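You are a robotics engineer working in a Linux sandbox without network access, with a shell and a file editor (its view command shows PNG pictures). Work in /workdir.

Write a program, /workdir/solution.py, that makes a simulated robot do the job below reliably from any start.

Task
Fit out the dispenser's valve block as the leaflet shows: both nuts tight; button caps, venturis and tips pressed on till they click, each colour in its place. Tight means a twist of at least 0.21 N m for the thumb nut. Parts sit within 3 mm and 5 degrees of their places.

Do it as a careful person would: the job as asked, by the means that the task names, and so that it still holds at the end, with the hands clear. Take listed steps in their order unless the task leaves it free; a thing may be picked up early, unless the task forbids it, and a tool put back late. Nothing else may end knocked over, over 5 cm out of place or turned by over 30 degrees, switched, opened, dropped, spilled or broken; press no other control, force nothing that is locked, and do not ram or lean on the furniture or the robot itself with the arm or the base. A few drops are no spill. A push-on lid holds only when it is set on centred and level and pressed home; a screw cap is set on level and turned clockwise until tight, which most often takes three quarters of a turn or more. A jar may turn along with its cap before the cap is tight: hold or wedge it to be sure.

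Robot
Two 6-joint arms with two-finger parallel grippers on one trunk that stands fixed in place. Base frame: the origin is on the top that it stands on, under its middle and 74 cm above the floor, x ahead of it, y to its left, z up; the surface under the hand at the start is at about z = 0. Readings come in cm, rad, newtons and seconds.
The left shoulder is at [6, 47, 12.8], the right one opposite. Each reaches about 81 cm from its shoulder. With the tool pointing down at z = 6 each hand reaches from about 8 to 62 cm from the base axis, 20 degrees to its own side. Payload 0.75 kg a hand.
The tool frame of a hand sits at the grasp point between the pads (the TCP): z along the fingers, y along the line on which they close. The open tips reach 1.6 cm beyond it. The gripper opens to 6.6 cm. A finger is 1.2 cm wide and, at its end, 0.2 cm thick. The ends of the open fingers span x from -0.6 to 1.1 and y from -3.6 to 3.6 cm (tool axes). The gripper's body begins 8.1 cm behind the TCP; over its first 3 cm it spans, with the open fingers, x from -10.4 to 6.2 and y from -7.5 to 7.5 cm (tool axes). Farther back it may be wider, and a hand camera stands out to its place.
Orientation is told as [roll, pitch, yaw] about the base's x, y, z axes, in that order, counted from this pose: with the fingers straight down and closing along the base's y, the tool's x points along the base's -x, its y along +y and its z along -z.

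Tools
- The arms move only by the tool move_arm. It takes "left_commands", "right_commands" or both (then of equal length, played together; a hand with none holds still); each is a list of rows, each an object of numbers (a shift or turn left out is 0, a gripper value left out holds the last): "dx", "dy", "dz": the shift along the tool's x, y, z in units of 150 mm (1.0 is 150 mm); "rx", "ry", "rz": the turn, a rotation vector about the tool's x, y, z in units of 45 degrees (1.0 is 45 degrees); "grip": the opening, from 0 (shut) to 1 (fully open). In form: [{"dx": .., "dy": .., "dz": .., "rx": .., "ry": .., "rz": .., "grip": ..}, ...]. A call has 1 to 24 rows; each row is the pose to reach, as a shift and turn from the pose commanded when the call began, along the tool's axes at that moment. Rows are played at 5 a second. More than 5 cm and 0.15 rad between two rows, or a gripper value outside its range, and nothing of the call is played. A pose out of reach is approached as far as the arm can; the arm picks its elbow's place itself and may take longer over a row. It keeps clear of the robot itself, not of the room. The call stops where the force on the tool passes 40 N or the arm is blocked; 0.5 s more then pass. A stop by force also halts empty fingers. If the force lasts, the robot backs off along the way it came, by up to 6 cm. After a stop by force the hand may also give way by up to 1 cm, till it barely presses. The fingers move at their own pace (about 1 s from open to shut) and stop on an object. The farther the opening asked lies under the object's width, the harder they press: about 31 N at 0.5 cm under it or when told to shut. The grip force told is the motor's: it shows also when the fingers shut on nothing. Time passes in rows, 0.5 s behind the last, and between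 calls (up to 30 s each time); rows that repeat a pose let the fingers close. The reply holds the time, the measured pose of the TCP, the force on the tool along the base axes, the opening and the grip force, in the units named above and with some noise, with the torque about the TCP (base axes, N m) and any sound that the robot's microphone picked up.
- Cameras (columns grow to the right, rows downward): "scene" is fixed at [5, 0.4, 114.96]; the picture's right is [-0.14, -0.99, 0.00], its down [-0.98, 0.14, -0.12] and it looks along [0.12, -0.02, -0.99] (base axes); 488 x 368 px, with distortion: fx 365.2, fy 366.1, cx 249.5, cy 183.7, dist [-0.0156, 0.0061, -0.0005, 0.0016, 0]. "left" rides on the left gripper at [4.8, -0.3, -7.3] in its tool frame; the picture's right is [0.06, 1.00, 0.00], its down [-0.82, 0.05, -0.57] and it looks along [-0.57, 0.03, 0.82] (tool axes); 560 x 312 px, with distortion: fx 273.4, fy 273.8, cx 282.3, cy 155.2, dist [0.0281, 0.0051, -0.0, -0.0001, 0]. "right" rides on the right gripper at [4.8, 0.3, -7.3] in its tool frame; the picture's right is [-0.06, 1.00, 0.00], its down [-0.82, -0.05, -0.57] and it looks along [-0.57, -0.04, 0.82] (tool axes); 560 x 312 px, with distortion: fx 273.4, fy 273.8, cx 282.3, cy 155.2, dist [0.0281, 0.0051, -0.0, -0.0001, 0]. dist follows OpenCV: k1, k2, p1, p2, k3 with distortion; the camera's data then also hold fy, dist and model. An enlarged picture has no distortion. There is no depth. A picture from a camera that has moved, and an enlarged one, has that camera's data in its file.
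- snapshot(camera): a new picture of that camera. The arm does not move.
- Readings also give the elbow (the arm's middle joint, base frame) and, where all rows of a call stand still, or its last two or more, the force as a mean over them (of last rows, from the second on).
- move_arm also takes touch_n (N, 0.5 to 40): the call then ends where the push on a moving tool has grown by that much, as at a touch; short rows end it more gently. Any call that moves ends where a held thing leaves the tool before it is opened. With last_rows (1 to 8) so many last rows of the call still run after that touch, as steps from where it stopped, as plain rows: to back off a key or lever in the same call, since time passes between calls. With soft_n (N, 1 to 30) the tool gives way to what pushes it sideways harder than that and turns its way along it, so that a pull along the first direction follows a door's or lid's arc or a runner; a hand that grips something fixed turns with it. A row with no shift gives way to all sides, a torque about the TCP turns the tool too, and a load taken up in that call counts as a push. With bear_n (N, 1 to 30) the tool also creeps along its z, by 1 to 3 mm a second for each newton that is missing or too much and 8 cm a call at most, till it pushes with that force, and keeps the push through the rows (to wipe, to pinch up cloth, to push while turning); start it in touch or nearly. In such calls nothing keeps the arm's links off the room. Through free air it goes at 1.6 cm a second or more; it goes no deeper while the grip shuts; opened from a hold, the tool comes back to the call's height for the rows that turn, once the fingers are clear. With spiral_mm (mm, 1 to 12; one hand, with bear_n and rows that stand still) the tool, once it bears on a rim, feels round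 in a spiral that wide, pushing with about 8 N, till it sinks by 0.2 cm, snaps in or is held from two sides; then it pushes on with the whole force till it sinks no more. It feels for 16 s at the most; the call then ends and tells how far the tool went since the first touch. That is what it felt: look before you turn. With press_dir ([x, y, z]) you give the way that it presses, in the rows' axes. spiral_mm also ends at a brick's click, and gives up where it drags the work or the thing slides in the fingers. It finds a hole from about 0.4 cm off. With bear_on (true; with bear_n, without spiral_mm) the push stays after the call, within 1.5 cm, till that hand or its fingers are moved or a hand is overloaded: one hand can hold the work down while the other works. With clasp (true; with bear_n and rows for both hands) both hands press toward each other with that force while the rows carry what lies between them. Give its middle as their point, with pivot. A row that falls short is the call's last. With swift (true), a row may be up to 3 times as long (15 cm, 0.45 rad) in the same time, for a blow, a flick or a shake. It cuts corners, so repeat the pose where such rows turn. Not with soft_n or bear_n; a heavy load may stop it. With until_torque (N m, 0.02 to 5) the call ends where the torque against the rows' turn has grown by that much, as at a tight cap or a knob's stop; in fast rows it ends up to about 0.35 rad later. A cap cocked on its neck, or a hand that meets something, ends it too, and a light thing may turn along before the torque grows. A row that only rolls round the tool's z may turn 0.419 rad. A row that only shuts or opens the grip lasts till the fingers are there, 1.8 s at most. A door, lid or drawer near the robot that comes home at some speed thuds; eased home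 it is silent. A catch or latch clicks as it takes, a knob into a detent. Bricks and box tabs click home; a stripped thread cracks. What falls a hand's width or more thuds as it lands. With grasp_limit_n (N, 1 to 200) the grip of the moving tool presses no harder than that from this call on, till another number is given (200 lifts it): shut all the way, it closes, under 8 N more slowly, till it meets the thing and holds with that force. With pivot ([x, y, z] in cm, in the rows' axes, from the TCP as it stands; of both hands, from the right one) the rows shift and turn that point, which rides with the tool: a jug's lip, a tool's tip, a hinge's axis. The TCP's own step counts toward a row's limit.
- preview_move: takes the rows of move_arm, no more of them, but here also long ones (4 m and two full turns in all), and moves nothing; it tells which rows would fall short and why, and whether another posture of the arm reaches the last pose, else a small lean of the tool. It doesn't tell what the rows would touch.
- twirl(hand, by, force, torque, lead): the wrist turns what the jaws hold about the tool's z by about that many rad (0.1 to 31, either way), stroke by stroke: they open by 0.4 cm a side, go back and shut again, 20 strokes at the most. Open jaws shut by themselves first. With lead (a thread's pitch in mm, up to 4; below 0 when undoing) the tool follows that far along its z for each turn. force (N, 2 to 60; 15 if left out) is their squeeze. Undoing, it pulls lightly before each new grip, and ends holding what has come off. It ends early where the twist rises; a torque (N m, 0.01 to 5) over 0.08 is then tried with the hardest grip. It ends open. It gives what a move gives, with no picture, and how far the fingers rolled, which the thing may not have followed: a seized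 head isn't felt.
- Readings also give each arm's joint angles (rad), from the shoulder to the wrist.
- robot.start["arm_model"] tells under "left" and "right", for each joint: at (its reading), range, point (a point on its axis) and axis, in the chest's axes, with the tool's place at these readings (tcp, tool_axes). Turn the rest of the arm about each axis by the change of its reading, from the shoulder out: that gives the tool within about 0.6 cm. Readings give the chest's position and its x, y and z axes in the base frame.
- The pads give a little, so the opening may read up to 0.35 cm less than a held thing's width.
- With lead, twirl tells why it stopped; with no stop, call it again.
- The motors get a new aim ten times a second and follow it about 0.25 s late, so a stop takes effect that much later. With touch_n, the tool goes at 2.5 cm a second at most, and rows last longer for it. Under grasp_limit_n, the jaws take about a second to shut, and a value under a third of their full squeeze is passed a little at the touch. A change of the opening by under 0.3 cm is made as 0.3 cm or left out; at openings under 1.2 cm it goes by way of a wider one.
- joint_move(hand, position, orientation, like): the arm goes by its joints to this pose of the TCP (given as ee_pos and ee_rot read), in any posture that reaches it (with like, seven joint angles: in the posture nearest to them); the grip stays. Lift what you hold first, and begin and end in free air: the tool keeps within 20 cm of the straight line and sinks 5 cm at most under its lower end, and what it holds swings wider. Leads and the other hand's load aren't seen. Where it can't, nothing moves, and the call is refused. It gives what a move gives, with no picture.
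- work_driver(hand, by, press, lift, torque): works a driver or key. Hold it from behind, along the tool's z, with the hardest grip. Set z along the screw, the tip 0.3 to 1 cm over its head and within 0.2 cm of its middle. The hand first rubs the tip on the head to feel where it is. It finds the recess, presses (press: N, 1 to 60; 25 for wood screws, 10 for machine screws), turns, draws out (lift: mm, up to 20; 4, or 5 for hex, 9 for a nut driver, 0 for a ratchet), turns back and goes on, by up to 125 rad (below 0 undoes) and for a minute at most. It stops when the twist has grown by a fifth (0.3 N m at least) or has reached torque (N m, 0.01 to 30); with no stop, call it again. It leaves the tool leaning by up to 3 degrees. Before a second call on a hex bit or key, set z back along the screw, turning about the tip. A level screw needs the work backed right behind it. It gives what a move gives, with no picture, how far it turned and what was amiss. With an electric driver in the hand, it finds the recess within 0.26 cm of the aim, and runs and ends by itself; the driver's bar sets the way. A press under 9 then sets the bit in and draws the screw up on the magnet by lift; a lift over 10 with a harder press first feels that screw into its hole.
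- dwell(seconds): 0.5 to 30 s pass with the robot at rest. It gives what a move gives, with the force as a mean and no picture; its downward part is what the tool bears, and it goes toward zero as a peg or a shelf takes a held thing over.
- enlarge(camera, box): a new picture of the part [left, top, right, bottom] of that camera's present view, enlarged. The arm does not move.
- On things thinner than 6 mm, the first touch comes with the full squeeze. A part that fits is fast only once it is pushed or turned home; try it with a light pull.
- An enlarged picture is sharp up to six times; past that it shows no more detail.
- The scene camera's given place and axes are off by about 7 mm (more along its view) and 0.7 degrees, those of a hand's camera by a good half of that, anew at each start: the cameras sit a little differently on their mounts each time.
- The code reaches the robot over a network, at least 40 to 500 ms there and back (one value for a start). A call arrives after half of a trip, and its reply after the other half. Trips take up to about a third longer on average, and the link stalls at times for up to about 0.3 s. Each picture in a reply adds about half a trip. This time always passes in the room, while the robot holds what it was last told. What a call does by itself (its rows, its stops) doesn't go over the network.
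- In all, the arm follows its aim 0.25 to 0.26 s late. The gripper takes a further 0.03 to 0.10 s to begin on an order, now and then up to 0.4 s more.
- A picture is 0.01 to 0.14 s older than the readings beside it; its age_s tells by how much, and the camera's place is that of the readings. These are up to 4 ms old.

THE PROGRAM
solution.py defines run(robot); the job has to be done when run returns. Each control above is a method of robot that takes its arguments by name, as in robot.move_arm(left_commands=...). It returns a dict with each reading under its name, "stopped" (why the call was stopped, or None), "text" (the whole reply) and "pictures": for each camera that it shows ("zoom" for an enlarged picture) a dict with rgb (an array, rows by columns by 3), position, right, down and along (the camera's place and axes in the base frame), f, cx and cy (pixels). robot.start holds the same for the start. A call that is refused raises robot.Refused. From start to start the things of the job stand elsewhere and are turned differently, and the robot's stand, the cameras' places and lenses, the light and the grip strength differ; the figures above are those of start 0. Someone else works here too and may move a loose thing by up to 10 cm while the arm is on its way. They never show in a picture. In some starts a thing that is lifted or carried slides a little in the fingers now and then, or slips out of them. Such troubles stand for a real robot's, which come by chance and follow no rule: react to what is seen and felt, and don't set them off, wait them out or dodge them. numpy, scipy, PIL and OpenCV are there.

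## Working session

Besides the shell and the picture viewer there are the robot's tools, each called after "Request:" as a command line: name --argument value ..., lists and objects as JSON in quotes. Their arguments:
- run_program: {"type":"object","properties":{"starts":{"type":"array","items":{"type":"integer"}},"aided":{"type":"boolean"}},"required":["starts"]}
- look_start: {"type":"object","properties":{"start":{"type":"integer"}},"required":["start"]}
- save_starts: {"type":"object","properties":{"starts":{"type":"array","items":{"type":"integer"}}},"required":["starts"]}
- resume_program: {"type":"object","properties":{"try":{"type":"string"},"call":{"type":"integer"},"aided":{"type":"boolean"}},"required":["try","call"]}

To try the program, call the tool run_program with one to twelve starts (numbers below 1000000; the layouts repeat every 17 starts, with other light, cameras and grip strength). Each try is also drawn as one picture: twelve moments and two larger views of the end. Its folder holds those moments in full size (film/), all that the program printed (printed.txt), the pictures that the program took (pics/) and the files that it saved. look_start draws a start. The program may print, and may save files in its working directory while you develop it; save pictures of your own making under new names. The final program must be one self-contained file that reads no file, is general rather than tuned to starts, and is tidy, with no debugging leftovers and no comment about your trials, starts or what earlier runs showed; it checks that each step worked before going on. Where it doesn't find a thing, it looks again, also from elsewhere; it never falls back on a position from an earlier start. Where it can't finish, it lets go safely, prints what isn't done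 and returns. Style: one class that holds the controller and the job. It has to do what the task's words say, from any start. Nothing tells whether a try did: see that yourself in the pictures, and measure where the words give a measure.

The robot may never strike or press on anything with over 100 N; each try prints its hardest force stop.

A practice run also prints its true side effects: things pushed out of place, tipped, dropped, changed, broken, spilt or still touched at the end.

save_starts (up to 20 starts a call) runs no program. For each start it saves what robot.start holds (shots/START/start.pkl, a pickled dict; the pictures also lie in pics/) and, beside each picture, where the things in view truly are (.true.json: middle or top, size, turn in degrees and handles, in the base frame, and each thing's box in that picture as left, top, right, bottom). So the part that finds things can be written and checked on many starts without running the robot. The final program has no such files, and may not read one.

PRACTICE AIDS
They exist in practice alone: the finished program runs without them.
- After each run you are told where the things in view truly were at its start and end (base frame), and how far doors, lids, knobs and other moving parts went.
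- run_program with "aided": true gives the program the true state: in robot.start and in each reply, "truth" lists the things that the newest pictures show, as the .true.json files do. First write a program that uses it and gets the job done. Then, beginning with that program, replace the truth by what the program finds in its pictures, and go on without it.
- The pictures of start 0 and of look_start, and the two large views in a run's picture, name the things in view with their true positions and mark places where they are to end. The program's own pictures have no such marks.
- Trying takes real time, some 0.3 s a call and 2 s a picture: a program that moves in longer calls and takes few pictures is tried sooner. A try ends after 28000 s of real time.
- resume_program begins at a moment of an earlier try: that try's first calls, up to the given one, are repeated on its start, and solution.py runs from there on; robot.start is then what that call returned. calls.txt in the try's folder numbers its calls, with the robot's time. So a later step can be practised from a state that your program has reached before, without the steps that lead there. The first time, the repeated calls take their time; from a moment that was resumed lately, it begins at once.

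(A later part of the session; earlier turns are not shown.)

```bash
cd /workdir && cat dev/parts/30_see.py dev/parts/40_find.py
```

```text
    # ---------------------------------------------------------------- seeing

    def shoot(self, hand, box=(0, 0) + PICTURE):
        """An undistorted picture, with the readings that belong to it."""
        picture = self.call('enlarge', camera=hand, box=[float(v) for v in box])['pictures']['zoom']
        shot = SimpleNamespace(hand=hand, rgb=picture['rgb'], f=picture['f'], width=self.width(hand),
                               centre=np.array([picture['cx'], picture['cy']]),
                               reading=self.joints(hand) - self.offset[hand])
        return self.develop(shot)

    def zoom(self, hand, point, times=2.0):
        """An enlarged picture round a point."""
        camera = SimpleNamespace(camera=self.tool(hand) @ self.mount[hand], **self.lens[hand])
        half = np.array(PICTURE) / 2 / times
        centre = np.clip(project(camera, [point])[0], half, PICTURE - half)
        return self.shoot(hand, np.r_[centre - half, centre + half])

    def develop(self, shot):
        """Give a picture its true camera pose and mark the pixels that the fingers leave free."""
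        shot.tool = forward(shot.hand, shot.reading + self.offset[shot.hand])
        shot.camera = shot.tool @ self.mount[shot.hand]
        shot.tone = cv2.GaussianBlur(shot.rgb.astype(np.float32), (0, 0), 0.8)
        shot.free = self.past_fingers(shot)
        shot.grain = cv2.GaussianBlur(grain(shot.tone) * shot.free[..., None], (0, 0), 1.5)
        return shot

    @staticmethod
    def past_fingers(shot):
        mask = np.ones(PICTURE[::-1], np.uint8)
        for side in (1, -1):
            corners = apply(shot.tool, finger(shot.width, side, np.array([1.63, -4.0, -4.8])))
            hull = cv2.convexHull(project(shot, corners).round().astype(np.int32))
            cv2.fillPoly(mask, [hull], 0)
            cv2.polylines(mask, [hull], True, 0, int(shot.f / 60) + 3)
        return mask > 0

    @staticmethod
    def edges(shot, form, frame, others=(), spacing=5):
        """The edge points of a shape that the picture should show: places, pixels and normals."""
        eye = shot.camera[:3, 3]
        local_eye = apply(inverse(frame), [eye])[0]
        local, ways = outline(form, local_eye, spacing * norm(local_eye) / shot.f)
        points = apply(frame, local)
        pixels = project(shot, points)
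        seen = ((pixels > 3) & (pixels < np.subtract(PICTURE, 4))).all(1)
        seen &= apply(inverse(shot.camera), points)[:, 2] > 2
        seen[seen] = shot.free[pixels[seen, 1].astype(int), pixels[seen, 0].astype(int)]
        for body, place in [(form, frame), *others]:
            back = inverse(place)
            seen[seen] = ~hidden(body, apply(back, points[seen]), apply(back, [eye])[0])
        along = project(shot, points[seen] + 0.01 * ways[seen] @ frame[:3, :3].T) - pixels[seen]
        normals = along[:, ::-1] * (1, -1) / (norm(along)[:, None] + 1e-12)
        return points[seen], pixels[seen], normals

    @staticmethod
    def nearest_edge(shot, pixels, normals, scale):
        """How far along each normal the likeliest edge lies, and how clear it is (0 to 1)."""
        reach = int(2 * scale) + 2
        steps = np.arange(-reach - 1, reach + 2)
        strip = 0
        for aside in (-1.5, 0, 1.5):
            at = (pixels + aside * normals[:, ::-1] * (1, -1))[:, None] + normals[:, None] * steps[:, None]
            strip = strip + cv2.remap(shot.tone, at.astype(np.float32), None, cv2.INTER_LINEAR,
                                      borderMode=cv2.BORDER_REPLICATE) / 3
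        slope = norm(strip[:, 2:] - strip[:, :-2]) / (strip.mean((1, 2))[:, None] + 20)
        before, here, after, steps = slope[:, :-2], slope[:, 1:-1], slope[:, 2:], steps[2:-2]
        merit = ((here > before) & (here >= after)) * here / (here + 0.15)
        pick = np.arange(len(slope)), (merit * np.exp(-(steps / scale) ** 2 / 2.9)).argmax(1)
        before, here, after = before[pick], here[pick], after[pick]
        offset = steps[pick[1]] + (before - after) / np.minimum(2 * (before - 2 * here + after), -1e-6)
        found = merit[pick] > 0
        return np.where(found, offset, 0), found * here ** 2 / (here ** 2 + 0.04 ** 2)

    def following(self, shots, form, frame, shifts, others=()):
        """How well the edges of a shape follow the run of those in the pictures, for each of these shifts."""
        total, count = np.zeros(len(shifts)), 12
        for shot in shots:
            points, _, normals = self.edges(shot, form, frame, others, 4)
            column, row = cell_of(project(shot, (points + shifts[:, None]).reshape(-1, 3)))
            angle = 2 * np.arctan2(normals[:, 1], normals[:, 0])
            total += shot.grain[row, column].reshape(len(shifts), 2 * len(points)) @ np.c_[np.cos(angle), np.sin(angle)].ravel()
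            count += len(points)
        return total / count

    def slide(self, shots, form, frame, axes, reach, others=()):
        """A shape shifted along the x and y of `axes`, up to `reach` each, to where it best fits the pictures."""
        shifts = grid(*reach, 0.07) @ axes[:3, :3].T
        gain = self.following(shots, form, frame, shifts, others) - 0.03 * norm(shifts)
        return pose(shifts[gain.argmax()]) @ frame

    def fit(self, shots, form, frame, spread, axes=None, scales=(5, 3.5, 2.5, 1.7, 1.2, 1), others=()):
        """Move a shape till its edges lie on those of the pictures.  `spread` tells how far it may
        shift along and turn about `axes`; the score is the share of its edges that were found."""
        axes = pose(frame[:3, 3]) if axes is None else axes
        state, prior = np.zeros(6), np.diag(1 / np.square(spread))
        result = SimpleNamespace(frame=frame, score=0.0, count=0, information=prior)
        for scale in scales:
            rows = []
            for shot in shots:
                points, pixels, normals = self.edges(shot, form, result.frame, others)
                if len(points):
                    seen = apply(inverse(shot.camera), points)
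                    pull = np.c_[normals, -(normals * seen[:, :2]).sum(1) / seen[:, 2]]
                    pull = pull * shot.f / seen[:, 2:] @ shot.camera[:3, :3].T @ axes[:3, :3]
                    lever = apply(inverse(axes), points) - state[:3]
                    rows.append(np.c_[pull, np.cross(lever, pull),
                                      np.transpose(self.nearest_edge(shot, pixels, normals, scale))])
            if sum(map(len, rows)) < 12:
                return result
            slopes, offsets, clear = np.split(np.vstack(rows), [6, 7], axis=1)
            step = np.zeros(6)
            for _ in range(6):
                misses = offsets - slopes @ step[:, None]
                weighted = slopes * clear / (1 + (2 * misses / scale) ** 2) ** 2 / scale ** 2
                information = weighted.T @ slopes + prior
                step = np.linalg.solve(information, weighted.T @ offsets[:, 0] - prior @ state)
            state = twist(pose(state[:3] + step[:3], step[3:]) @ pose(turn=state[3:]))
            result = SimpleNamespace(frame=axes @ pose(state[:3], state[3:]) @ inverse(axes) @ frame,
                                     score=np.mean(clear * (np.abs(misses) < scale)),
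                                     count=len(slopes), information=information)
        return result

    @staticmethod
    def from_above(shot, image, corner, size, cell, height):
        """Lay a picture onto a level grid (rows along y, columns along x); unseen cells are 0."""
        grid = pose((*corner, height)) @ np.diag([cell, cell, 1, 1])
        lens = np.array([[shot.f, 0, shot.centre[0]], [0, shot.f, shot.centre[1]], [0, 0, 1]])
        warp = lens @ (inverse(shot.camera) @ grid)[:3, [0, 1, 3]]
        flat = cv2.warpPerspective(np.float32(image), warp, size,
                                   flags=cv2.INTER_LINEAR | cv2.WARP_INVERSE_MAP)
        columns, rows = np.meshgrid(np.arange(size[0]), np.arange(size[1]))
        flat[warp[2, 0] * columns + warp[2, 1] * rows + warp[2, 2] < 2] = 0
        return flat

    def search(self, shots, form, guess, level, span, turns=(0,), rises=(0,)):
        """Likely poses of a large shape, up to `span` from a guess, by the run of its edges."""
        cell, half = 0.15, 150
        slack = int(span / cell)
        corner, size = guess[:2, 3] - (half + slack) * cell, (2 * (half + slack),) * 2
        field, views = 0, 0
        for shot in shots:
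            free = self.from_above(shot, shot.free, corner, size, cell, level)
            free = (cv2.erode(free, np.ones((5, 5))) > 0.99)[..., None]
            field = field + grain(self.from_above(shot, shot.tone, corner, size, cell, level)) * free
            views = views + free
        field = cv2.GaussianBlur(np.float32(field / np.maximum(views, 1)), (0, 0), 1.5)
        eye, found = shots[0].camera[:3, 3] if len(shots) == 1 else guess[:3, 3] + (0, 0, 1000), []
        for turn, rise in itertools.product(turns, rises):
            frame = lifted(guess, rise) @ spin(2, turn)
            local_eye = apply(inverse(frame), [eye])[0]
            local, ways = outline(form, local_eye, 0.4)
            seen = ~hidden(form, local, local_eye)
            flat = [eye[:2] + (points - eye)[:, :2] * (level - eye[2]) / (points - eye)[:, 2:]
                    for points in (apply(frame, local[seen] + k * ways[seen]) for k in (0, 0.01))]
            angle = 2 * np.arctan2(*(flat[1] - flat[0]).T[::-1])
            cells = np.clip(((flat[0] - guess[:2, 3]) / cell).round().astype(int) + half, 0, 2 * half - 1)
            pattern = np.zeros((2 * half, 2 * half, 2), np.float32)
            pattern[cells[:, 1], cells[:, 0]] = -np.c_[np.cos(angle), np.sin(angle)]
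            match = cv2.matchTemplate(field, pattern, cv2.TM_CCORR)
            for _ in range(3):
                _, best, _, at = cv2.minMaxLoc(match)
                found.append((best, pose((*(np.array(at) - slack) * cell, 0)) @ frame))
                cv2.circle(match, at, int(2 / cell), 0, -1)
        return [frame for _, frame in sorted(found, key=lambda item: -item[0])]

    # ---------------------------------------------------------------- calibration

    def find_block(self, shot, guess, span, turns=(0,), rises=(0,), tries=2):
        """The block's pose as this picture alone gives it."""
        guesses = self.search([shot], BLOCK, guess, BLOCK_HEIGHT + 1, span, turns, rises)[:tries]
        fits = [self.fit([shot], BLOCK, frame, (3, 3, 3, 0.1, 0.1, 0.1), scales=(6, 4, 3, 2, 1.5, 1, 1))
                for frame in guesses]
        return max(fits, key=lambda found: (found.score - 0.5) * found.count)

    def note(self, shot, found):
        """Keep a sighting of the block: its pose in the camera's frame and how sure that is."""
        lever = np.eye(6)
        lever[:3, 3:] = np.cross(np.eye(3), shot.camera[:3, 3] - found.frame[:3, 3]).T
        doubt = lever @ np.linalg.inv(found.information) @ lever.T * 2
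        doubt += np.diag(np.square([0.03, 0.03, 0.03, 0.001, 0.001, 0.001]))
        self.sightings.append((shot.hand, shot.reading, inverse(found.frame) @ shot.camera,
                               np.linalg.inv(np.linalg.cholesky(doubt))))

    def calibrate(self):
        """Joint offsets, camera mounts and the block's pose that explain all sightings best."""
        def unpack(x):
            return (pose((x[0], x[1], x[2]), (0, 0, x[3])), dict(zip(SIDE, x[4:16].reshape(2, 6))),
                    {hand: self.given[hand] @ pose(*part)
                     for hand, part in zip(SIDE, x[16:].reshape(2, 2, 3))})

        def misses(x):
            block, offset, mount = unpack(x)
            out = [(x - usual) / spread]
            for hand in {sighting[0] for sighting in self.sightings}:
                readings, seen, whiten = map(np.array, zip(*[
                    sighting[1:] for sighting in self.sightings if sighting[0] == hand]))
                seen, meant = block @ seen, forward(hand, readings + offset[hand]) @ mount[hand]
                miss = np.c_[(meant - seen)[:, :3, 3], twist(meant @ inverse(seen))[:, 3:]]
                miss = np.einsum('nij,nj->ni', whiten, miss)
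                out.append((miss / (1 + (norm(miss)[:, None] / 6) ** 2) ** 0.25).ravel())
            return np.concatenate(out)

        usual = np.r_[self.block[:2, 3], BLOCK_HEIGHT, twist(self.block)[5], np.zeros(24)]
        spread = np.r_[50, 50, 0.1, 1, [0.012, 0.012, 0.012, 0.04, 0.04, 0.04] * 2,
                       [0.4, 0.4, 0.4, 0.007, 0.007, 0.007] * 2]
        self.block, self.offset, self.mount = unpack(least_squares(misses, usual, x_scale=spread).x)

    def sight_block(self, hand, view, guess, *search, least=0.65):
        """Look for the block from a tool pose, and learn from what shows."""
        if view is None or not self.travel(hand, view.tool, exact=True):
            return None
        shot = self.shoot(hand)
        found = self.find_block(shot, guess, *search)
        return (shot, found) if found.score > least and found.count > 200 else None

    def locate_block(self):
        """Look over the middle of the table till the block shows."""
        for hand, place in (('right', (26, 0)), ('right', (18, -6)), ('left', (24, 8)),
                            ('right', (34, -10)), ('left', (34, 12))):
            self.make_way(hand)
            view = self.vantage(hand, np.array([*place, 4.0]), 32, lengthwise=(0, 1, 0))
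            seen = self.sight_block(hand, view, pose((*place, BLOCK_HEIGHT)), 18,
                                    np.arange(-0.42, 0.43, 0.06), (-1.2, 0, 1.2), 8)
            if seen:
                self.block = pose((*seen[1].frame[:2, 3], BLOCK_HEIGHT), (0, 0, twist(seen[1].frame)[5]))
                return True
        return False

    def learn(self, hand):
        """Look at the block from many sides, to learn where it is and how this arm truly stands."""
        side, count = SIDE[hand], 0
        self.make_way(hand)
        views = ((0, 31, 0, None), (0, 33, 0.2, 0), (4, 22, 0.25, -0.4), (6, 19, 0.3, -1), (6, 17, 0.4, -2),
                 (2, 18, 0.7, -1.4), (-4, 19, 0.6, -1.3), (8, 17, 0.7, -0.3), (9, 17, 0.4, 0.7),
                 (9, 18, 0.3, 2.0), (10, 17, 0.5, 3.1), (9, 15, 0.05, 0.5))
        for along, distance, slant, bearing in views:
            if count and distance > 30:
                continue
            point = apply(self.block, [(-2, along * side, 1)])[0]
            view = self.vantage(hand, point, distance, slant, bearing and bearing * side,
                                None if count else self.block[:3, 1])
            search = (((9, (-0.06, 0, 0.06), (-1.2, 0, 1.2), 8), (3, (-0.05, 0, 0.05), (-0.7, 0.7), 3), (2,))
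                      [min(count, 1) + (count > 4)])
            seen = self.sight_block(hand, view, self.block, *search)
            if seen:
                self.note(*seen)
                self.calibrate()
                self.balance(self.develop(seen[0]))
                count += 1
        return count >= 6

    def sweep(self, hand, cells, distance, slant):
        """Pictures from above that between them show these points of the table."""
        shots, left = [], np.ones(len(cells), bool)
        near = norm(cells[:, None] - cells[None]) < distance / 2.9
        while left.any():
            self.make_way(hand)
            way = norm(cells - self.tool(hand)[:3, 3])
            best = np.argmax(np.where(left, (near & left).sum(1) - 0.25 * way, -np.inf))
            view = self.vantage(hand, cells[near[best] & left].mean(0), distance, slant)
            left[best] = False
            if view and self.travel(hand, view.tool, True, OPEN):
                shots.append(self.shoot(hand))
                left &= ~self.shows(shots[-1], cells)
            else:
                left &= ~near[best]
        return shots

    def shows(self, shot, points):
        """Which of these points lie well inside a picture, seen steeply and past the block."""
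        eye = shot.camera[:3, 3]
        inside = cv2.erode(shot.free.astype(np.uint8), np.ones((31, 31)), borderValue=0)
        column, row = cell_of(project(shot, points))
        steep = norm((points - eye)[:, :2]) < 1.0 * eye[2]
        local = apply(inverse(self.block), np.vstack([points, eye]))
        return (inside[row, column] > 0) & steep & ~hidden(BLOCK, local[:-1], local[-1])

    def make_way(self, hand):
        """Take the other arm to its own side."""
        other = OTHER[hand]
        if norm(self.tool(other)[:3, 3] - PARK[other][:3, 3]) > 3:
            self.travel(other, PARK[other])

    # ---------------------------------------------------------------- finding the parts

    def balance(self, shot):
        """Take the block's top as grey, for this camera's colours."""
        spots = [(x, y, 0) for x in (-8, -5.3, -1.6, 4.4) for y in (-13, -6.6, 0, 6.6, 13)]
        column, row = cell_of(project(shot, apply(self.block, spots)))
        samples = shot.tone[row, column]
        self.greys[shot.hand] += list(samples[shot.free[row, column] & (samples.max(1) < 245)])

    @staticmethod
    def covered(shot, solids):
        """The pixels that these obstacles take up."""
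        groups = []
        for body in solids:
            points = np.maximum(surface(body), (-np.inf, -np.inf, 0))
            groups.append(project(shot, points[apply(inverse(shot.camera), points)[:, 2] > 1]))
        return fill(np.zeros(PICTURE[::-1], np.uint8), groups) > 0

    def sort_pixels(self, shot):
        """Mark the pixels that look onto the table or a board, and those of each colour."""
        grey = np.median([sample / sample.mean() for sample in self.greys[shot.hand]], 0)
        hue, saturation, value = cv2.split(cv2.cvtColor(np.float32(shot.tone / grey), cv2.COLOR_RGB2HSV))
        boards = [crate(frame, BOARD_BODY) for frame in self.boards]
        wood = self.covered(shot, [solid(lifted(body.frame, body.half[2]), body.half * (1, 1, 0))
                                   for body in boards])
        shot.open = shot.free & ~self.covered(shot, self.scenery() + bodies(self.those('loose', 'plate')))
        table = shot.open & ~self.covered(shot, boards)
        ratio = np.ones_like(shot.tone)
        for region in (table, shot.open & wood):
            if region.sum() > 50:
                usual = np.median(shot.tone[region], 0) + 1
                like = np.float32(region & (np.abs(np.log((shot.tone + 1) / usual)).max(2) < 0.35))
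                window = (int(6 * shot.f / shot.camera[2, 3]),) * 2
                ground = ((cv2.blur(shot.tone * like[..., None], window) + 0.05 * usual)
                          / (cv2.blur(like, window)[..., None] + 0.05))
                ratio[region] = (shot.tone / ground)[region]
        warmth = np.clip(ratio[..., 0] / (ratio[..., 2] + 1e-3), 1, 1.3)
        shot.plain = table | shot.open & wood
        shot.masks, shot.evidence, scale = {}, {}, shot.f / shot.camera[2, 3]
        near_wood = cv2.dilate(np.uint8(self.covered(shot, boards)), disc(0.35 * scale)) > 0
        for colour, (centre, spread, least, most) in HUES.items():
            off = np.abs((hue - centre + 180) % 360 - 180)
            core = (off < spread) & (saturation > least) & (saturation <= most) & (value * saturation > 12)
            rim = (off < spread + 5) & (saturation > (0.4 if colour == 'blue' else 0.6 * least))
            rim &= ~(near_wood & (np.abs(hue - 32) < 14)) & (value * saturation > 10)
            core = cv2.morphologyEx(np.uint8(core), cv2.MORPH_OPEN, disc(0.12 * scale))
            shot.masks[colour] = (core | cv2.dilate(core, disc(0.5 * scale)) & rim) > 0
        shot.masks['rings'] = (np.abs((hue + 180) % 360 - 183) < 16) & (saturation > 0.2)
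        shot.masks['pale'] = (ratio.max(2) > 1.2) & (saturation < 0.24) & (ratio.min(2) > 0.9)
        shot.masks['black'] = np.where(wood, ratio[..., 0] < 0.66, ratio[..., 2] / warmth ** 1.5 < 0.5) & (
            value * saturation < 0.3 * value + 5)

    def evidence(self, shot, colour):
        """1 where a part of this colour shows, -1 where none does, 0 where none could."""
        if not hasattr(shot, 'masks'):
            self.sort_pixels(shot)
        if colour not in shot.evidence:
            scale = shot.f / shot.camera[2, 3]
            mask = np.uint8(shot.masks[colour] & (shot.open if colour in HUES else shot.plain))
            mask = cv2.morphologyEx(mask, cv2.MORPH_OPEN, disc(0.08 * scale))
            if colour == 'black':
                mask |= cv2.dilate(mask, disc(1.1 * scale)) & shot.masks['rings'] & shot.plain
            mask = cv2.morphologyEx(mask, cv2.MORPH_CLOSE, disc(0.2 * scale))
            for contour in cv2.findContours(mask, cv2.RETR_LIST, cv2.CHAIN_APPROX_SIMPLE)[0]:
                if cv2.contourArea(contour) < 9 * scale ** 2:
                    cv2.fillPoly(mask, [contour], 1)
            shot.evidence[colour] = np.float32(np.where(mask, 1, -1.0 * shot.plain))
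        return shot.evidence[colour]

    def match(self, shot, part, frame, reach):
        """Slide a part's silhouette over the evidence by up to `reach` pixels.  Gives its pose, how
        well the picture agrees with it (up to 1), and the share of it that could show."""
        groups = hulls(shot, FACES[part.kind], frame)
        size = np.ptp(groups.reshape(-1, 2), axis=0)
        if size.max() > 600:
            return frame, 0.0, 0.0
        border = 0.12 * size.min() + 2
        low = np.floor(groups.min((0, 1)) - border - 1).astype(int)
        width, height = (size + 2 * border + 4).astype(int)
        inside = fill(np.zeros((height, width), np.uint8), groups - low)
        around = cv2.dilate(inside, disc(border)) - inside
        move = np.float32([[1, 0, reach - low[0]], [0, 1, reach - low[1]]])
        patch = cv2.warpAffine(self.evidence(shot, part.colour), move, (width + 2 * reach, height + 2 * reach))
        gain = cv2.matchTemplate(patch, np.float32(inside) - 0.3 * np.float32(around), cv2.TM_CCORR)
        column, row = cv2.minMaxLoc(gain)[3]
        patch = patch[row:row + height, column:column + width]
        hit, miss = ((patch == sign)[inside > 0].sum() for sign in (1, -1))
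        spill, shown = (patch == 1)[around > 0].sum(), (hit + miss) / (inside.sum() + 1)
        centre = middle(part.kind, frame)
        pixel = project(shot, [centre])[0] + (column - reach, row - reach)
        frame = pose(on_level(shot, pixel, centre[2]) - centre) @ frame
        return frame, hit / (hit + miss + spill + 1) * self.marked(shot, part.kind, frame), shown

    @staticmethod
    def marked(shot, kind, frame):
        """1 if a venturi's red rings or a nut's brass bush show where they should, down to 0.5."""
        if kind not in MARKS:
            return 1.0
        points = np.vstack([circle(*ring) for ring in MARKS[kind]])
        points = points[~hidden(FORMS[kind], points, apply(inverse(frame), [shot.camera[:3, 3]])[0])]
        column, row = cell_of(project(shot, apply(frame, points)))
        red, _, blue = shot.tone[row, column][shot.free[row, column]].T
        return 0.5 + min(np.mean(red > 1.3 * blue + 8), 0.5) if len(red) > 3 else 0.75

    def levels(self, place, doubt=0.7):
        """The heights of what may lie under a place."""
        gap = gaps(np.r_[place[:2], -0.5], [crate(frame, np.multiply(BOARD_BODY, (1, 1, 0)) + [[0, 0, -9], [0, 0, 9]])
                                            for frame in self.boards])
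        return [0.0] * bool(gap > -doubt) + [BOARD_BODY[1][2]] * bool(gap < doubt)

    def explain(self, shot, part, pixel, reach):
        """The resting poses in which a part might explain a blob, each with its merit."""
        found = []
        for level in (0.0, BOARD_BODY[1][2]):
            place = on_level(shot, pixel, level + 1) - (0, 0, 1)
            if level in self.levels(place, 1.2):
                for stance in stances(part.kind):
                    frame, agreement, shown = self.match(shot, part, resting(part.kind, place, *stance), reach)
                    found.append((agreement * likelihood(part.kind, frame) * shown ** 0.3, frame))
        return found

    def spot(self, shot, near=None, within=5.0):
        """The loose parts that a picture shows, if asked only those near a place."""
        found = []
        for colour in ('pale', 'black', *HUES):
            _, _, stats, centres = cv2.connectedComponentsWithStats(np.uint8(self.evidence(shot, colour) > 0))
            for (*_, width, height, area), pixel in zip(stats[1:], centres[1:]):
                place = on_level(shot, pixel, 1.0)
                ray = place - shot.camera[:3, 3]
                scale = shot.f / (ray @ shot.camera[:3, 2])
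                if (not 1.0 < area / scale ** 2 < 45 or norm(ray[:2]) > -1.6 * ray[2] or not self.on_bench(place)
                        or near is not None and norm((place - near)[:2]) > within):
                    continue
                reach = int(max(0.6 * scale, (max(width, height) - 4 * scale) / 2))
                parts = [new_part(kind, colour) for kind in COLOURS if colour in COLOURS[kind]]
                for part in parts:
                    part.merit, part.frame = max(self.explain(shot, part, pixel, reach),
                                                 key=lambda item: item[0], default=(0, None))
                found.append(max(parts, key=lambda part: part.merit))
        return [part for part in found if part.merit > 0.55]

    def on_bench(self, place):
        x, y, _ = apply(inverse(self.block), [place])[0]
        return place[0] > -4 and x < BENCH[0] - 2.5 and abs(y) < BENCH[1] - 2

    def gather(self, shots):
        """The loose parts that these pictures agree on, the surest first."""
        found = [part for shot in shots for part in self.spot(shot)]
        for part in found:
            votes = np.array([self.match(shot, part, part.frame, 3)[1:] for shot in shots
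                              if norm((shot.camera - part.frame)[:2, 3]) < 1.6 * shot.camera[2, 3]] + [(0, 0)])
            part.merit = (votes[:, 0] @ votes[:, 1] ** 2 + 0.1 * part.merit) / (votes[:, 1] @ votes[:, 1] + 0.2)
            part.merit *= likelihood(part.kind, part.frame)
        kept = []
        for part in sorted(found, key=lambda part: -part.merit):
            if part.merit > 0.45 and gaps(centre_of(part), bodies(kept)) > 0.6 * RADIUS[part.kind]:
                kept.append(part)
        return kept

    def find_large(self, shots, form, guess, level):
        """The pose of a board, the plate or the leaflet, looked for round a guess."""
        shots = [shot for shot in shots if self.shows(shot, apply(guess, np.outer((-12, 0, 12), (0, 1, 0)))).any()]
        guesses = self.search(shots, form, guess, level, 12, np.arange(-0.4, 0.41, 0.04))[:4] if shots else []
        fits = [self.fit(shots, form, frame, (2, 2, 0.05, 0.003, 0.003, 0.1), scales=(5, 3.5, 2.5, 2))
                for frame in guesses]
        best = max(fits, key=lambda found: found.score, default=None)
        return best.frame if best and best.score > 0.7 and best.count > 80 else None

    def find_fixtures(self, shots):
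        """Look in these pictures for whichever of the boards, the leaflet and the plate is not known."""
        def beside(*place):
            return self.block @ pose(np.subtract(place, (0, 0, BLOCK_HEIGHT)))

        for side in SIDE.values():
            guess = beside(5.6, 32.4 * side, 0)
            if all(norm(frame[:3, 3] - guess[:3, 3]) > 20 for frame in self.boards):
                frame = self.find_large(shots, BOARD, guess, BOARD_BODY[1][2])
                self.boards += [] if frame is None else [frame]
        if self.leaflet is None:
            self.leaflet = self.find_large(shots, LEAFLET, beside(23, 0, 0), 0)
        for level in (REST_HEIGHT, 0):
            if not self.those('loose', 'plate') + self.those('seated', 'plate'):
                frame = self.find_large(shots, PLATE, beside(13.5, 0, level), level + LENGTH['plate'])
                self.parts += [] if frame is None else [new_part('plate', 'slate', frame, 1.0)]
                self.rests = frame if self.rests is None and level else self.rests

    def table_cells(self, hand):
        """Points all over this arm's half of the bench."""
        cells = np.array([(x, y * SIDE[hand], 1.0) for x in np.arange(0, 67, 3) for y in np.arange(0, 62, 3)])
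        easel = crate(self.block, ((24, -20, -5), (60, 20, 0)))
        return cells[(gaps(cells, self.scenery() + [easel]) > 0.5) & [self.on_bench(cell) for cell in cells]]

    def survey(self, distance=32, slant=0.1, place=(0, 0), radius=np.inf):
        """Look over the bench, or the part of it round a place, for all that stands and lies there."""
        shots = []
        for hand in sorted(SIDE, key=lambda hand: -abs(self.tool(hand)[1, 3] - PARK[hand][1, 3])):
            cells = self.table_cells(hand)
            shots += self.sweep(hand, cells[norm(cells[:, :2] - place[:2]) < radius], distance, slant)
        self.find_fixtures(shots)
        self.revise(shots)
```

```bash
cd /workdir && cat dev/parts/45_close.py dev/parts/50_plan.py
```

```text
    # ---------------------------------------------------------------- looking closely

    def occluders(self, without=None):
        """The shapes that may hide something, each with its pose."""
        parts = [part for part in self.those('seated') + self.those('loose') if part is not without]
        return ([(BLOCK, self.block)] + [(BOARD, frame) for frame in self.boards]
                + [(FORMS[part.kind], part.frame) for part in parts])

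    def close_ups(self, hand, part, frame):
        """A whole picture and, of a small part, an enlarged one."""
        shots = [self.shoot(hand)]
        return shots if part.kind == 'plate' else shots + [self.zoom(hand, middle(part.kind, frame), 1.7)]

    @staticmethod
    def pixels(shot, length):
        """About how many pixels a length on the table takes up."""
        return int(length * shot.f / shot.camera[2, 3])

    def settle(self, shots, part, frame):
        """Refine the pose of a part that rests on something.  Far from the block, heights show a little
        off: `frame` is the pose as it shows, `rested` that pose at the height that was given."""
        form, others = FORMS[part.kind], self.occluders(part)
        start = self.slide(shots, form, frame, pose(), (0.84, 0.84), others)
        found = self.fit(shots, form, start, (0.5, 0.5, 0.22, 0.01, 0.01, 0.2), pose(middle(part.kind, start)),
                         (5, 4, 3, 2, 1.5, 1.5), others)
        sunk = (middle(part.kind, frame) - middle(part.kind, found.frame))[2]
        found.rested, found.score = lifted(found.frame, sunk), found.score * (abs(sunk) < 0.65)
        return found

    @staticmethod
    def wrong_way_round(shot, frame):
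        """Whether the end of a cap that faces the camera belies its pose: only one end has a bore."""
        eye = apply(inverse(frame), [shot.camera[:3, 3]])[0]
        end = LENGTH['cap'] * (eye[2] > 0)
        if abs(eye[2] - end) < 0.35 * norm(eye - (0, 0, end)):
            return False
        tones = [np.median(shot.tone[tuple(cell_of(project(shot, apply(frame, circle(r, end))))[::-1])].max(1))
                 for r in (0.22, 0.7)]
        return (tones[0] < 0.8 * tones[1]) == (end > 0)

    def guesses(self, shot, part):
        """Poses from which to look for a part: as it is thought to be, and as else it might rest."""
        frames, found = [part.frame], []
        if part.kind != 'plate' and not on_block(part):
            found = self.explain(shot, part, project(shot, [centre_of(part)])[0], self.pixels(shot, 0.8))
        for merit, frame in sorted(found, key=lambda item: -item[0]):
            if merit > 0.7 * max(item[0] for item in found) and len(frames) < 4 and not any(
                    abs(frame[:3, 2] @ other[:3, 2]) > 0.9
                    and norm(middle(part.kind, frame) - middle(part.kind, other)) < 0.5 for other in frames):
                frames.append(frame)
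        frames += [flipped(part.kind, frame, shot.camera[:3, 3]) for frame in frames]
        return [turned(part.kind, frame, angle) for frame in frames if likelihood(part.kind, frame)
                for angle in ((0, 0.15, -0.15) if lies(frame) else (0, 0.26, -0.26) if part.kind == 'nut' else (0,))]

    def identify(self, shots, part, least=0.68):
        """Refine the pose of a loose part, whichever way it rests; False if it doesn't show there."""
        def judge(guess):
            found = self.settle(shots, part, guess)
            sound = (found.count > 25 and likelihood(part.kind, guess)
                     and gaps(apply(found.rested, skin(part.kind)), boards).min() > -0.5)
            found.merit = found.score * self.marked(shots[0], part.kind, found.frame) if sound else 0
            return found

        boards, eye = [crate(frame, BOARD_BODY) for frame in self.boards], shots[0].camera[:3, 3]
        best = max(map(judge, self.guesses(shots[0], part)), key=lambda found: found.merit)
        best, other = sorted((best, judge(flipped(part.kind, best.rested, eye))), key=lambda found: -found.merit)
        if not best.merit or best.score < least:
            return False
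        part.frame = (other if part.kind == 'cap' and self.wrong_way_round(shots[-1], best.frame) else best).rested
        for double in self.rivals(part):
            double.state = 'gone' if double.colour == part.colour else 'loose'
        return True

    def rivals(self, part):
        """The other loose parts that are thought to lie where this one does."""
        return [other for other in self.those('loose')
                if other is not part and gaps(centre_of(part), bodies([other])) < 0.6 * RADIUS[part.kind]]

    def revise(self, shots):
        """Bring what is known of the small loose parts into line with new pictures."""
        for part in self.those('loose'):
            votes = [self.match(shot, part, part.frame, self.pixels(shot, 0.8)) for shot in shots
                     if part.kind != 'plate' and not on_block(part) and self.shows(shot, [centre_of(part)])[0]]
            frame, part.agreement, _ = max((vote for vote in votes if vote[2] > 0.7), key=lambda vote: vote[1],
                                           default=(part.frame, np.inf, 0))
            if part.agreement < 0.35:
                part.state = 'gone'
            elif norm((frame - part.frame)[:3, 3]) > 0.3:
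                part.frame, part.examined = frame, False
        for new in self.gather(shots):
            rivals = self.rivals(new)
            if ((new.merit > 0.65 and not rivals or any(self.shows(shot, [centre_of(new)])[0] for shot in shots))
                    and all(getattr(part, 'agreement', np.inf) < new.merit - 0.05 for part in rivals)):
                for part in rivals:
                    part.state, new.doubts = 'gone', part.doubts
                self.parts.append(new)

    def viewpoint(self, part):
        """The hand and the vantage for a close look at a part.  Caps and nuts are seen at a slant, to
        tell which way up they are; a lying cap is seen from one end."""
        point, axis = centre_of(part), part.frame[:3, 2]
        if part.kind == 'plate':
            views = [(0.1, None, part.frame[:3, 0])]
        elif part.kind == 'cap' and lies(part.frame):
            views = [(0.8, np.arctan2(way[1], way[0])) for way in (axis, -axis)]
        else:
            views = [(0.55 if part.kind in ('cap', 'nut') and not lies(part.frame) else 0.25,)]
        options, others = [], self.obstacles(part)
        for hand, farther in itertools.product(sorted(SIDE, key=lambda hand: norm(point - SHOULDER[hand])), (0, 4, 9)):
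            if all(cost > 1 for cost, _, _ in options):
                distance = (27 if part.kind == 'plate' else 14) + farther
                found = [self.vantage(hand, point, distance, *view, past=others) for view in views]
                options += [(view.cost + 0.1 * farther, hand, view.tool) for view in found if view]
        return min(options, key=lambda option: option[0], default=(0, None, None))[1:]

    def examine(self, part):
        """Look at a loose part and its neighbours from near by, each time from elsewhere.  What doesn't
        show is doubted, and where the part has gone from its place the bench round it is searched."""
        point, (hand, tool) = centre_of(part), self.viewpoint(part)
        sure, part.doubts = self.known(part.kind, part.colour), part.doubts + 1
        if hand:
            self.make_way(hand)
            if not self.travel(hand, tool, True, OPEN):
                part.doubts -= 0.7
                return
            self.tried[hand].append(tool)
            shots = self.close_ups(hand, part, part.frame)
            self.revise(shots[:1])
            if gaps(point, bodies(self.those('loose', part.kind))) > 0.3 and self.identify(shots, part, 0.8):
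                part.state = 'loose'
            for near in self.those('loose'):
                away = norm((centre_of(near) - point)[:2])
                if near.state == 'gone':
                    continue
                if near.kind == part.kind and away < 1.5:
                    near.examined = self.identify(shots, near, 0.68 if part.doubts < 2 or on_block(near) else 0.6)
                    near.doubts, near.merit = (0, max(near.merit, 0.75)) if near.examined else (part.doubts, near.merit)
                elif near.kind != 'plate' and away < 9 and self.shows(shots[0], [centre_of(near)])[0]:
                    if not near.examined and not self.identify(shots[:1], near, 0.6) and near.merit < 0.7:
                        near.state = 'gone'
        for near in self.those('loose'):
            near.state = 'gone' if near.doubts > 1 + (near.merit > 0.7) else 'loose'
        if part.state == 'gone' and part.merit > 0.65:
            self.look_for(part, point, sure)

    def known(self, kind, colour):
        """How many such parts are known for sure, of as many as the job needs."""
        return min(sum(part.state != 'gone' and part.merit > 0.65 and (part.kind, part.colour) == (kind, colour)
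                       for part in self.parts), COLOURS[kind].count(colour))

    def strike_out(self, shot):
        """Set a picture right by the block, and leave only the edges that nothing known accounts for."""
        shot.camera = self.block @ inverse(self.block_here(shot)) @ shot.camera
        known, shapes = np.zeros(PICTURE[::-1], np.uint8), self.occluders()
        for form, frame in shapes:
            _, pixels, normals = self.edges(shot, form, frame, shapes, 3)
            column, row = cell_of(pixels + np.arange(-4, 5)[:, None, None] * normals[:, ::-1] * (1, -1))
            known[row, column] = 1
        shot.grain[cv2.dilate(known, disc(2)) > 0] = 0
        return shot

    def comb(self, shots, kind):
        """The likeliest poses in which these pictures show a part on the block, on the plate or in a seat."""
        fixed, shifts, tiles, found = self.scenery(), grid(2.4, 2.4, 0.12), grid(4.7, 14.1, 4.7) - (1.8, 0, 0), []
        tops = [(tiles, stances(kind)), (tiles + (0, 0, 1.35), [(0, 0)])]
        if self.those('seated', 'plate'):
            tops += [(grid(0, 14.1, 4.7) + (STUDS[0][0], 0, STUD[1][1] + LENGTH['plate']), stances(kind))]
        for places, ways in tops:
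            for place in apply(self.block, places):
                free = shifts[gaps(place + shifts + (0, 0, 0.75), fixed) > 0.5]
                frames = np.array([resting(kind, place, *way) for way in ways])
                gains = np.array([self.following(shots, FORMS[kind], frame, free) for frame in frames])
                found += [(gains[k].max(), pose(free[gains[k].argmax()]) @ frames[k])
                          for k in (np.argsort(-gains.max(1))[:3] if len(free) else ())]
        frames = [frame for _, frame in sorted(found, key=lambda item: -item[0])[:30]]
        frames += [lifted(self.seat(kind, place), rise) for place in self.open_places(kind) for rise in (0, 0.7)]
        return [self.settle(shots, new_part(kind, None), frame) for frame in frames]

    def comb_for_plate(self, shots):
        """The poses in which these pictures may show the plate, level or not, on or beside the block."""
        spread, others, fits = (2, 2, 2, 0.03, 0.4, 0.1), self.occluders(), []
        for shot in shots:
            frames = self.search([shot], PLATE, self.block, BLOCK_HEIGHT, 13, np.arange(-0.24, 0.25, 0.04),
                                 (-3, 0, 2, 4.5))
            for frame in (frame @ spin(2, turn) for frame in frames[:2] for turn in (0, np.pi)):
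                frame = self.fit([shot], PLATE, frame, spread, frame, (7, 5, 3.5, 2.5, 2), others).frame
                fits.append(self.fit(shots, PLATE, frame, spread, frame, (12, 8, 5, 3.5, 2.5, 2), others))
        return [found for found in fits if self.following(shots, PLATE, found.frame, np.zeros((1, 3)), others) > 0.3]

    def colour_of(self, shots, part):
        """Which of its kind's colours these pictures show where a part lies."""
        votes = dict.fromkeys(COLOURS[part.kind], 0)
        for shot in shots if len(votes) > 1 else ():
            self.sort_pixels(shot)
            column, row = cell_of(project(shot, centre_of(part) + circle(0.3, 0)))
            votes = {colour: count + shot.masks[colour][row, column].sum() for colour, count in votes.items()}
        return max(votes, key=votes.get)

    def search_block(self, kind):
        """Look over the block from several sides for a part that has fallen onto it."""
        shots = []
        for hand, side in SIDE.items():
            self.make_way(hand)
            for slant, bearing in ((0.45, 0), (0.45, np.pi), (0.4, -1.57), (0.05, 0)):
                point = apply(self.block, [(-2, 7 * side, 1)])[0]
                view = self.vantage(hand, point, 21, slant, bearing * side, self.block[:3, 1])
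                if view and self.travel(hand, view.tool, True, OPEN):
                    shots.append(self.strike_out(self.shoot(hand)))
        best = max(self.comb_for_plate(shots) if kind == 'plate' else self.comb(shots, kind),
                   key=lambda found: (found.score - 0.55) * found.count, default=None)
        if best and best.score > 0.62 and best.count > 60:
            part = new_part(kind, None, best.frame, best.score - 0.08)
            part.colour = self.colour_of(shots, part)
            self.parts.append(part)

    def look_for(self, part, place, wanted):
        """Search for a part that has gone, till that many of its sort are known again: round the place
        where it was, on the block, and all over the bench."""
        for search in (lambda: self.survey(place=place, radius=15), lambda: self.search_block(part.kind), self.survey):
            if self.known(part.kind, part.colour) < wanted:
                search()

    def look_in_hand(self, hand):
        """See how the held part sits between the fingers; the pictures, or None if it doesn't show.
        It is taken to sit much as before, unless it clearly fits better as having slid or turned."""
        part = self.held[hand]
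        shots = self.close_ups(hand, part, self.tool(hand) @ part.in_hand)
        tool, eye, before = shots[0].tool, shots[0].camera[:3, 3], shots[0].tool @ part.in_hand
        pads = tool @ pose((PAD_X, 0, HOLDS[part.kind][1]))
        sight = pads @ spin(1, np.arctan2(*-apply(inverse(pads), [eye])[0, [0, 2]]))
        roll = 0.3 if part.kind == 'nut' else 0.02

        def attempt(turn, reach, depth, play):
            frame = sight @ spin(1, turn) @ inverse(sight) @ before
            frame = self.slide(shots, FORMS[part.kind], frame, sight, (reach, reach / 5))
            return self.fit(shots, FORMS[part.kind], frame, (0.3, 0.1, depth, 0.02, play, roll), sight,
                            (10, 7, 5, 3.5, 2.5, 2, 1.5))

        best = attempt(0, 0.35, 0.05, 0.02)
        bar = best.score + 0.05
        for turn in (0, 0.25, -0.25, 0.5, -0.5, 0.8, -0.8, 1.1, -1.1):
            if best.score < 0.8:
                found = attempt(turn, 0.7, 0.3, 0.15)
                if found.score > bar + 0.25 * abs(turn) * (found.score < 0.8):
                    best, bar = found, found.score + 0.02
        if best.score < 0.5:
            return None
        across, _, depth = (middle(part.kind, best.frame) - middle(part.kind, before)) @ sight[:3, :3]
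        slid = abs(depth) > 0.4 or abs(across) > 0.2 or part.kind == 'plate'
        ray = middle(part.kind, best.frame) - eye
        part.in_hand = inverse(tool) @ pose(-depth * ray / norm(ray) * (not slid)) @ best.frame
        return shots

    def block_here(self, shot):
        """The block's pose as this picture shows it."""
        part = self.held[shot.hand]
        others = self.occluders()[1:] + ([(FORMS[part.kind], shot.tool @ part.in_hand)] if part else [])
        found = self.fit([shot], BLOCK, self.block, (0.2, 0.2, 0.1, 0.004, 0.004, 0.004), pose(shot.tool[:3, 3]),
                         (6, 4, 3, 2, 1.5, 1), others)
        return found.frame if found.score > 0.45 else self.block

    # ---------------------------------------------------------------- planning

    def seat(self, kind, index):
        """The pose of a part when it is in its place."""
        if kind == 'plate':
            return self.block @ pose((STUDS[0][0], 0, STUD[1][1]))
        if kind == 'nut':
            return self.block @ pose((*STUDS[index], STUD[1][1] + PLATE_BODY[1][2]))
        if kind == 'cap':
            return self.block @ pose((0, COLUMNS[index], STEM[3][1]))
        x, _, _, top = SOCKETS[kind]
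        return self.block @ pose((x, COLUMNS[index], top - ENTRY[kind]))

    def in_seat(self, part):
        """Whether a part stands in or right over any seat of its kind."""
        return any(norm((part.frame - self.seat(part.kind, place))[:2, 3]) < 0.7 and on_block(part)
                   for place in range(len(COLOURS[part.kind])))

    def ease(self, hand, part, frames, holds, spans, solids, slack, berth=2.3):
        """For each pose of a part and each grip: the cost and the best tool pose, of all turns about
        the part's axis.  The fingers stand `slack` wider than the part."""
        turns = np.radians(np.arange(0, 1 if part.kind == 'plate' else 360, 15))
        tools = np.array(frames)[:, None, None] @ spin(2, turns) @ holds[:, None]
        lean, skew = np.arccos(np.clip(-tools[..., 2, 2], -1, 1)), np.abs(tools[..., 2, 1])
        cost = np.where((lean < 0.93) & (skew < 0.4), lean ** 2 + 4 * skew ** 2, np.inf)
        able = np.isfinite(cost)
        cost[able] += sum(self.strain(hand, lifted(tools[able], rise), spans[0] + slack, berth)
                          for rise in (0, 1.5))
        cost += (np.abs(holds[:, 2, 1]) > 0.5)[:, None] + 0.3 * np.abs(np.sin(4 * turns)) * (part.kind == 'nut')
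        for span in np.unique(spans):
            able = np.isfinite(cost) & (spans == span)[:, None]
            width = min(span + slack, OPEN)
            cost[able] += np.where(self.room(tools[able], width, solids, most=0.2) > 0.06, 0, np.inf)
            able &= np.isfinite(cost)
            cost[able] += 8 * (0.7 - self.room(lifted(tools[able], 0.6), width, solids, most=0.7)) ** 2
        turning = np.abs(backward(hand, tools[np.isfinite(cost)]) - self.joints(hand))
        cost[np.isfinite(cost)] += 0.05 * turning.max(1, initial=0)
        best = cost.argmin(2)[..., None]
        return np.take_along_axis(cost, best, 2)[..., 0], np.take_along_axis(tools, best[..., None, None], 2)[:, :, 0]

    def free_places(self, solids, towards, count=5):
        """Some places on the table with much room round them, on the way to a point."""
        cells = np.array([(x, y, 0.6) for x in np.arange(12, 54, 2) for y in np.arange(-36, 37, 2)])
        merit = gaps(cells, solids, 7.0) - 0.04 * norm(cells - towards)
        places = []
        while len(places) < count and merit.max() > 1.5:
            places.append(cells[merit.argmax()] * (1, 1, 0))
            merit[norm(cells - places[-1]) < 22 / count ** 0.5] = 0
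        return places

    def way_out(self, tools, width, solids, slants):
        """For each tool pose: the clearest straight way up, of these slants, and how much room it lacks."""
        ways = np.multiply.outer(np.sin(slants), np.cross(tools[:, :3, 1], (0, 0, 1)))
        ways[..., 2] = np.cos(slants)[:, None]
        shifts = [ways * HOVER / 2] + [ways * HOVER + (0, 0, rise) for rise in (0, 1.5, 3)]
        room = self.room(pose(shifts) @ tools, width, solids, most=0.6)
        lack = np.where(room.min(0) > 0.06, ((0.6 - room) ** 2).sum(0), np.inf) + 0.1 * np.abs(slants)[:, None]
        return ways[lack.argmin(0), np.arange(len(tools))], lack.min(0)

    def ways_to_take(self, hand, part, holds, spans, solids):
        """The best way to take a part in each grip.  In a tight place the fingers open less or reach less
        deep; at the edge of the arm's reach they meet a lying part askew and turn it as they shut."""
        takes = [SimpleNamespace(cost=np.inf) for _ in holds]
        slants = np.array([0, 0.35, -0.35, 0.7, -0.7])[:1 if self.in_seat(part) else 5]
        shallow = pose((0, 0, max(HOLDS[part.kind][1] - 1.3, -0.3)))
        for extra, slack, back, turn in TAKES:
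            if extra > min(take.cost for take in takes) + 0.6 or turn and (part.kind == 'nut' or not lies(part.frame)):
                break
            costs, tools = (rows[0] for rows in self.ease(hand, part, [turned(part.kind, part.frame, turn)],
                                                          holds @ shallow if back else holds, spans, solids, slack, -0.5))
            for span in np.unique(spans[np.isfinite(costs)]):
                able, opening = np.flatnonzero(np.isfinite(costs) & (spans == span)), min(span + slack, OPEN)
                for k, way, lack in zip(able, *self.way_out(tools[able], opening, solids, slants)):
                    take = SimpleNamespace(cost=costs[k] + 4 * lack + extra, tool=tools[k], opening=opening, way=way,
                                           turn=turn, span=span)
                    takes[k] = min(takes[k], take, key=lambda take: take.cost)
        return takes

    def stops(self, part, solids, count):
        """Poses in which a part may be put down on its way, and the cost of each: more where it was before."""
        if part.kind == 'plate':
            return [self.rests if self.rests is not None else part.frame], np.full(1, DETOUR)
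        ways = [(0, 0)] + [(LYING[part.kind], k * np.pi / 4) for k in range(8) if part.frame[2, 2] < 0.7]
        ways += [(np.pi, 0)] * bool(part.frame[2, 2] < -0.7)
        towards = np.mean([self.seat(part.kind, place) for place in self.open_places(part.kind, part.colour)], 0)
        frames = [resting(part.kind, place, *way) for place in self.free_places(solids, towards[:3, 3], count)
                  for way in ways]
        return frames, DETOUR + 2.0 * np.array([sum(norm((frame - old)[:3, 2:].T) @ (3, 1) < 2.5 for old in part.trail)
                                                for frame in frames])

    def plan(self, part, seating=True):
        """The next move of a part: to a seat, or to a place on the table from which that is easier."""
        holds, spans = grips(part.kind)
        solids, places = self.obstacles(part), self.open_places(part.kind, part.colour)
        if part.state == 'held':
            holds, spans = np.concatenate([[inverse(part.in_hand)], holds]), np.r_[part.span, spans]
            start = {hand: [SimpleNamespace(cost=np.inf if k else 0) for k in range(len(holds))]
                     for hand in SIDE if self.held[hand] is part}
        else:
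            start = {hand: self.ways_to_take(hand, part, holds, spans, solids) for hand in SIDE}
        slope = np.arccos(-holds[:, 2, 2].clip(-1, 1))
        fitting = np.where(slope < (0.08 if part.kind == 'nut' else 0.72), 0.5 * slope ** 2, np.inf)
        seats = [self.seat(part.kind, place) for place in places]
        ends = {hand: self.ease(hand, part, seats, holds, spans, solids, SLACKS[1]) for hand in SIDE}
        end = {hand: (ends[hand][0] + fitting).min(0) for hand in SIDE}

        def cheapest(hand, costs, frames, tools, places):
            costs = costs + [take.cost for take in start[hand]]
            row, k = np.unravel_index(costs.argmin(), costs.shape)
            return SimpleNamespace(hand=hand, cost=costs[row, k], take=start[hand][k], goal=frames[row],
                                   put=tools[row, k], place=places[row] if places else None)

        moves = [cheapest(hand, ends[hand][0] + fitting, seats, ends[hand][1], places) for hand in start if seating]
        ideal = min(end[hand].min() for hand in SIDE)
        for count, enough in ((5, ideal + DETOUR + 0.7), (16, 10)):
            if any(move.cost < enough for move in moves) or (part.kind, part.state) == ('plate', 'loose'):
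                break
            frames, detour = self.stops(part, solids, count)
            stops = {hand: self.ease(hand, part, frames, holds, spans, solids, SLACKS[0]) for hand in SIDE}
            onward = detour + (30 if part.state == 'held' or len(part.trail) < 6 else np.inf)
            for _ in range(3):
                after = {hand: np.minimum(end[hand], (stops[hand][0] + onward[:, None]).min(0)) for hand in SIDE}
                onward = np.minimum.reduce([onward] + [detour + (stops[hand][0] + after[hand]).min(1) for hand in SIDE])
            moves += [cheapest(hand, stops[hand][0] + onward[:, None], frames, stops[hand][1], None) for hand in start]
        return min((move for move in moves if np.isfinite(move.cost)), key=lambda move: move.cost, default=None)

    def open_places(self, kind, colour=None):
        return [place for place, wanted in enumerate(COLOURS[kind])
                if (kind, place) not in self.done and colour in (None, wanted)]

    def within_reach(self, part, solids):
        """Whether either hand could take a part that lay among these obstacles."""
        return any(np.isfinite(take.cost) for hand in SIDE
                   for take in self.ways_to_take(hand, part, *grips(part.kind), solids))
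```

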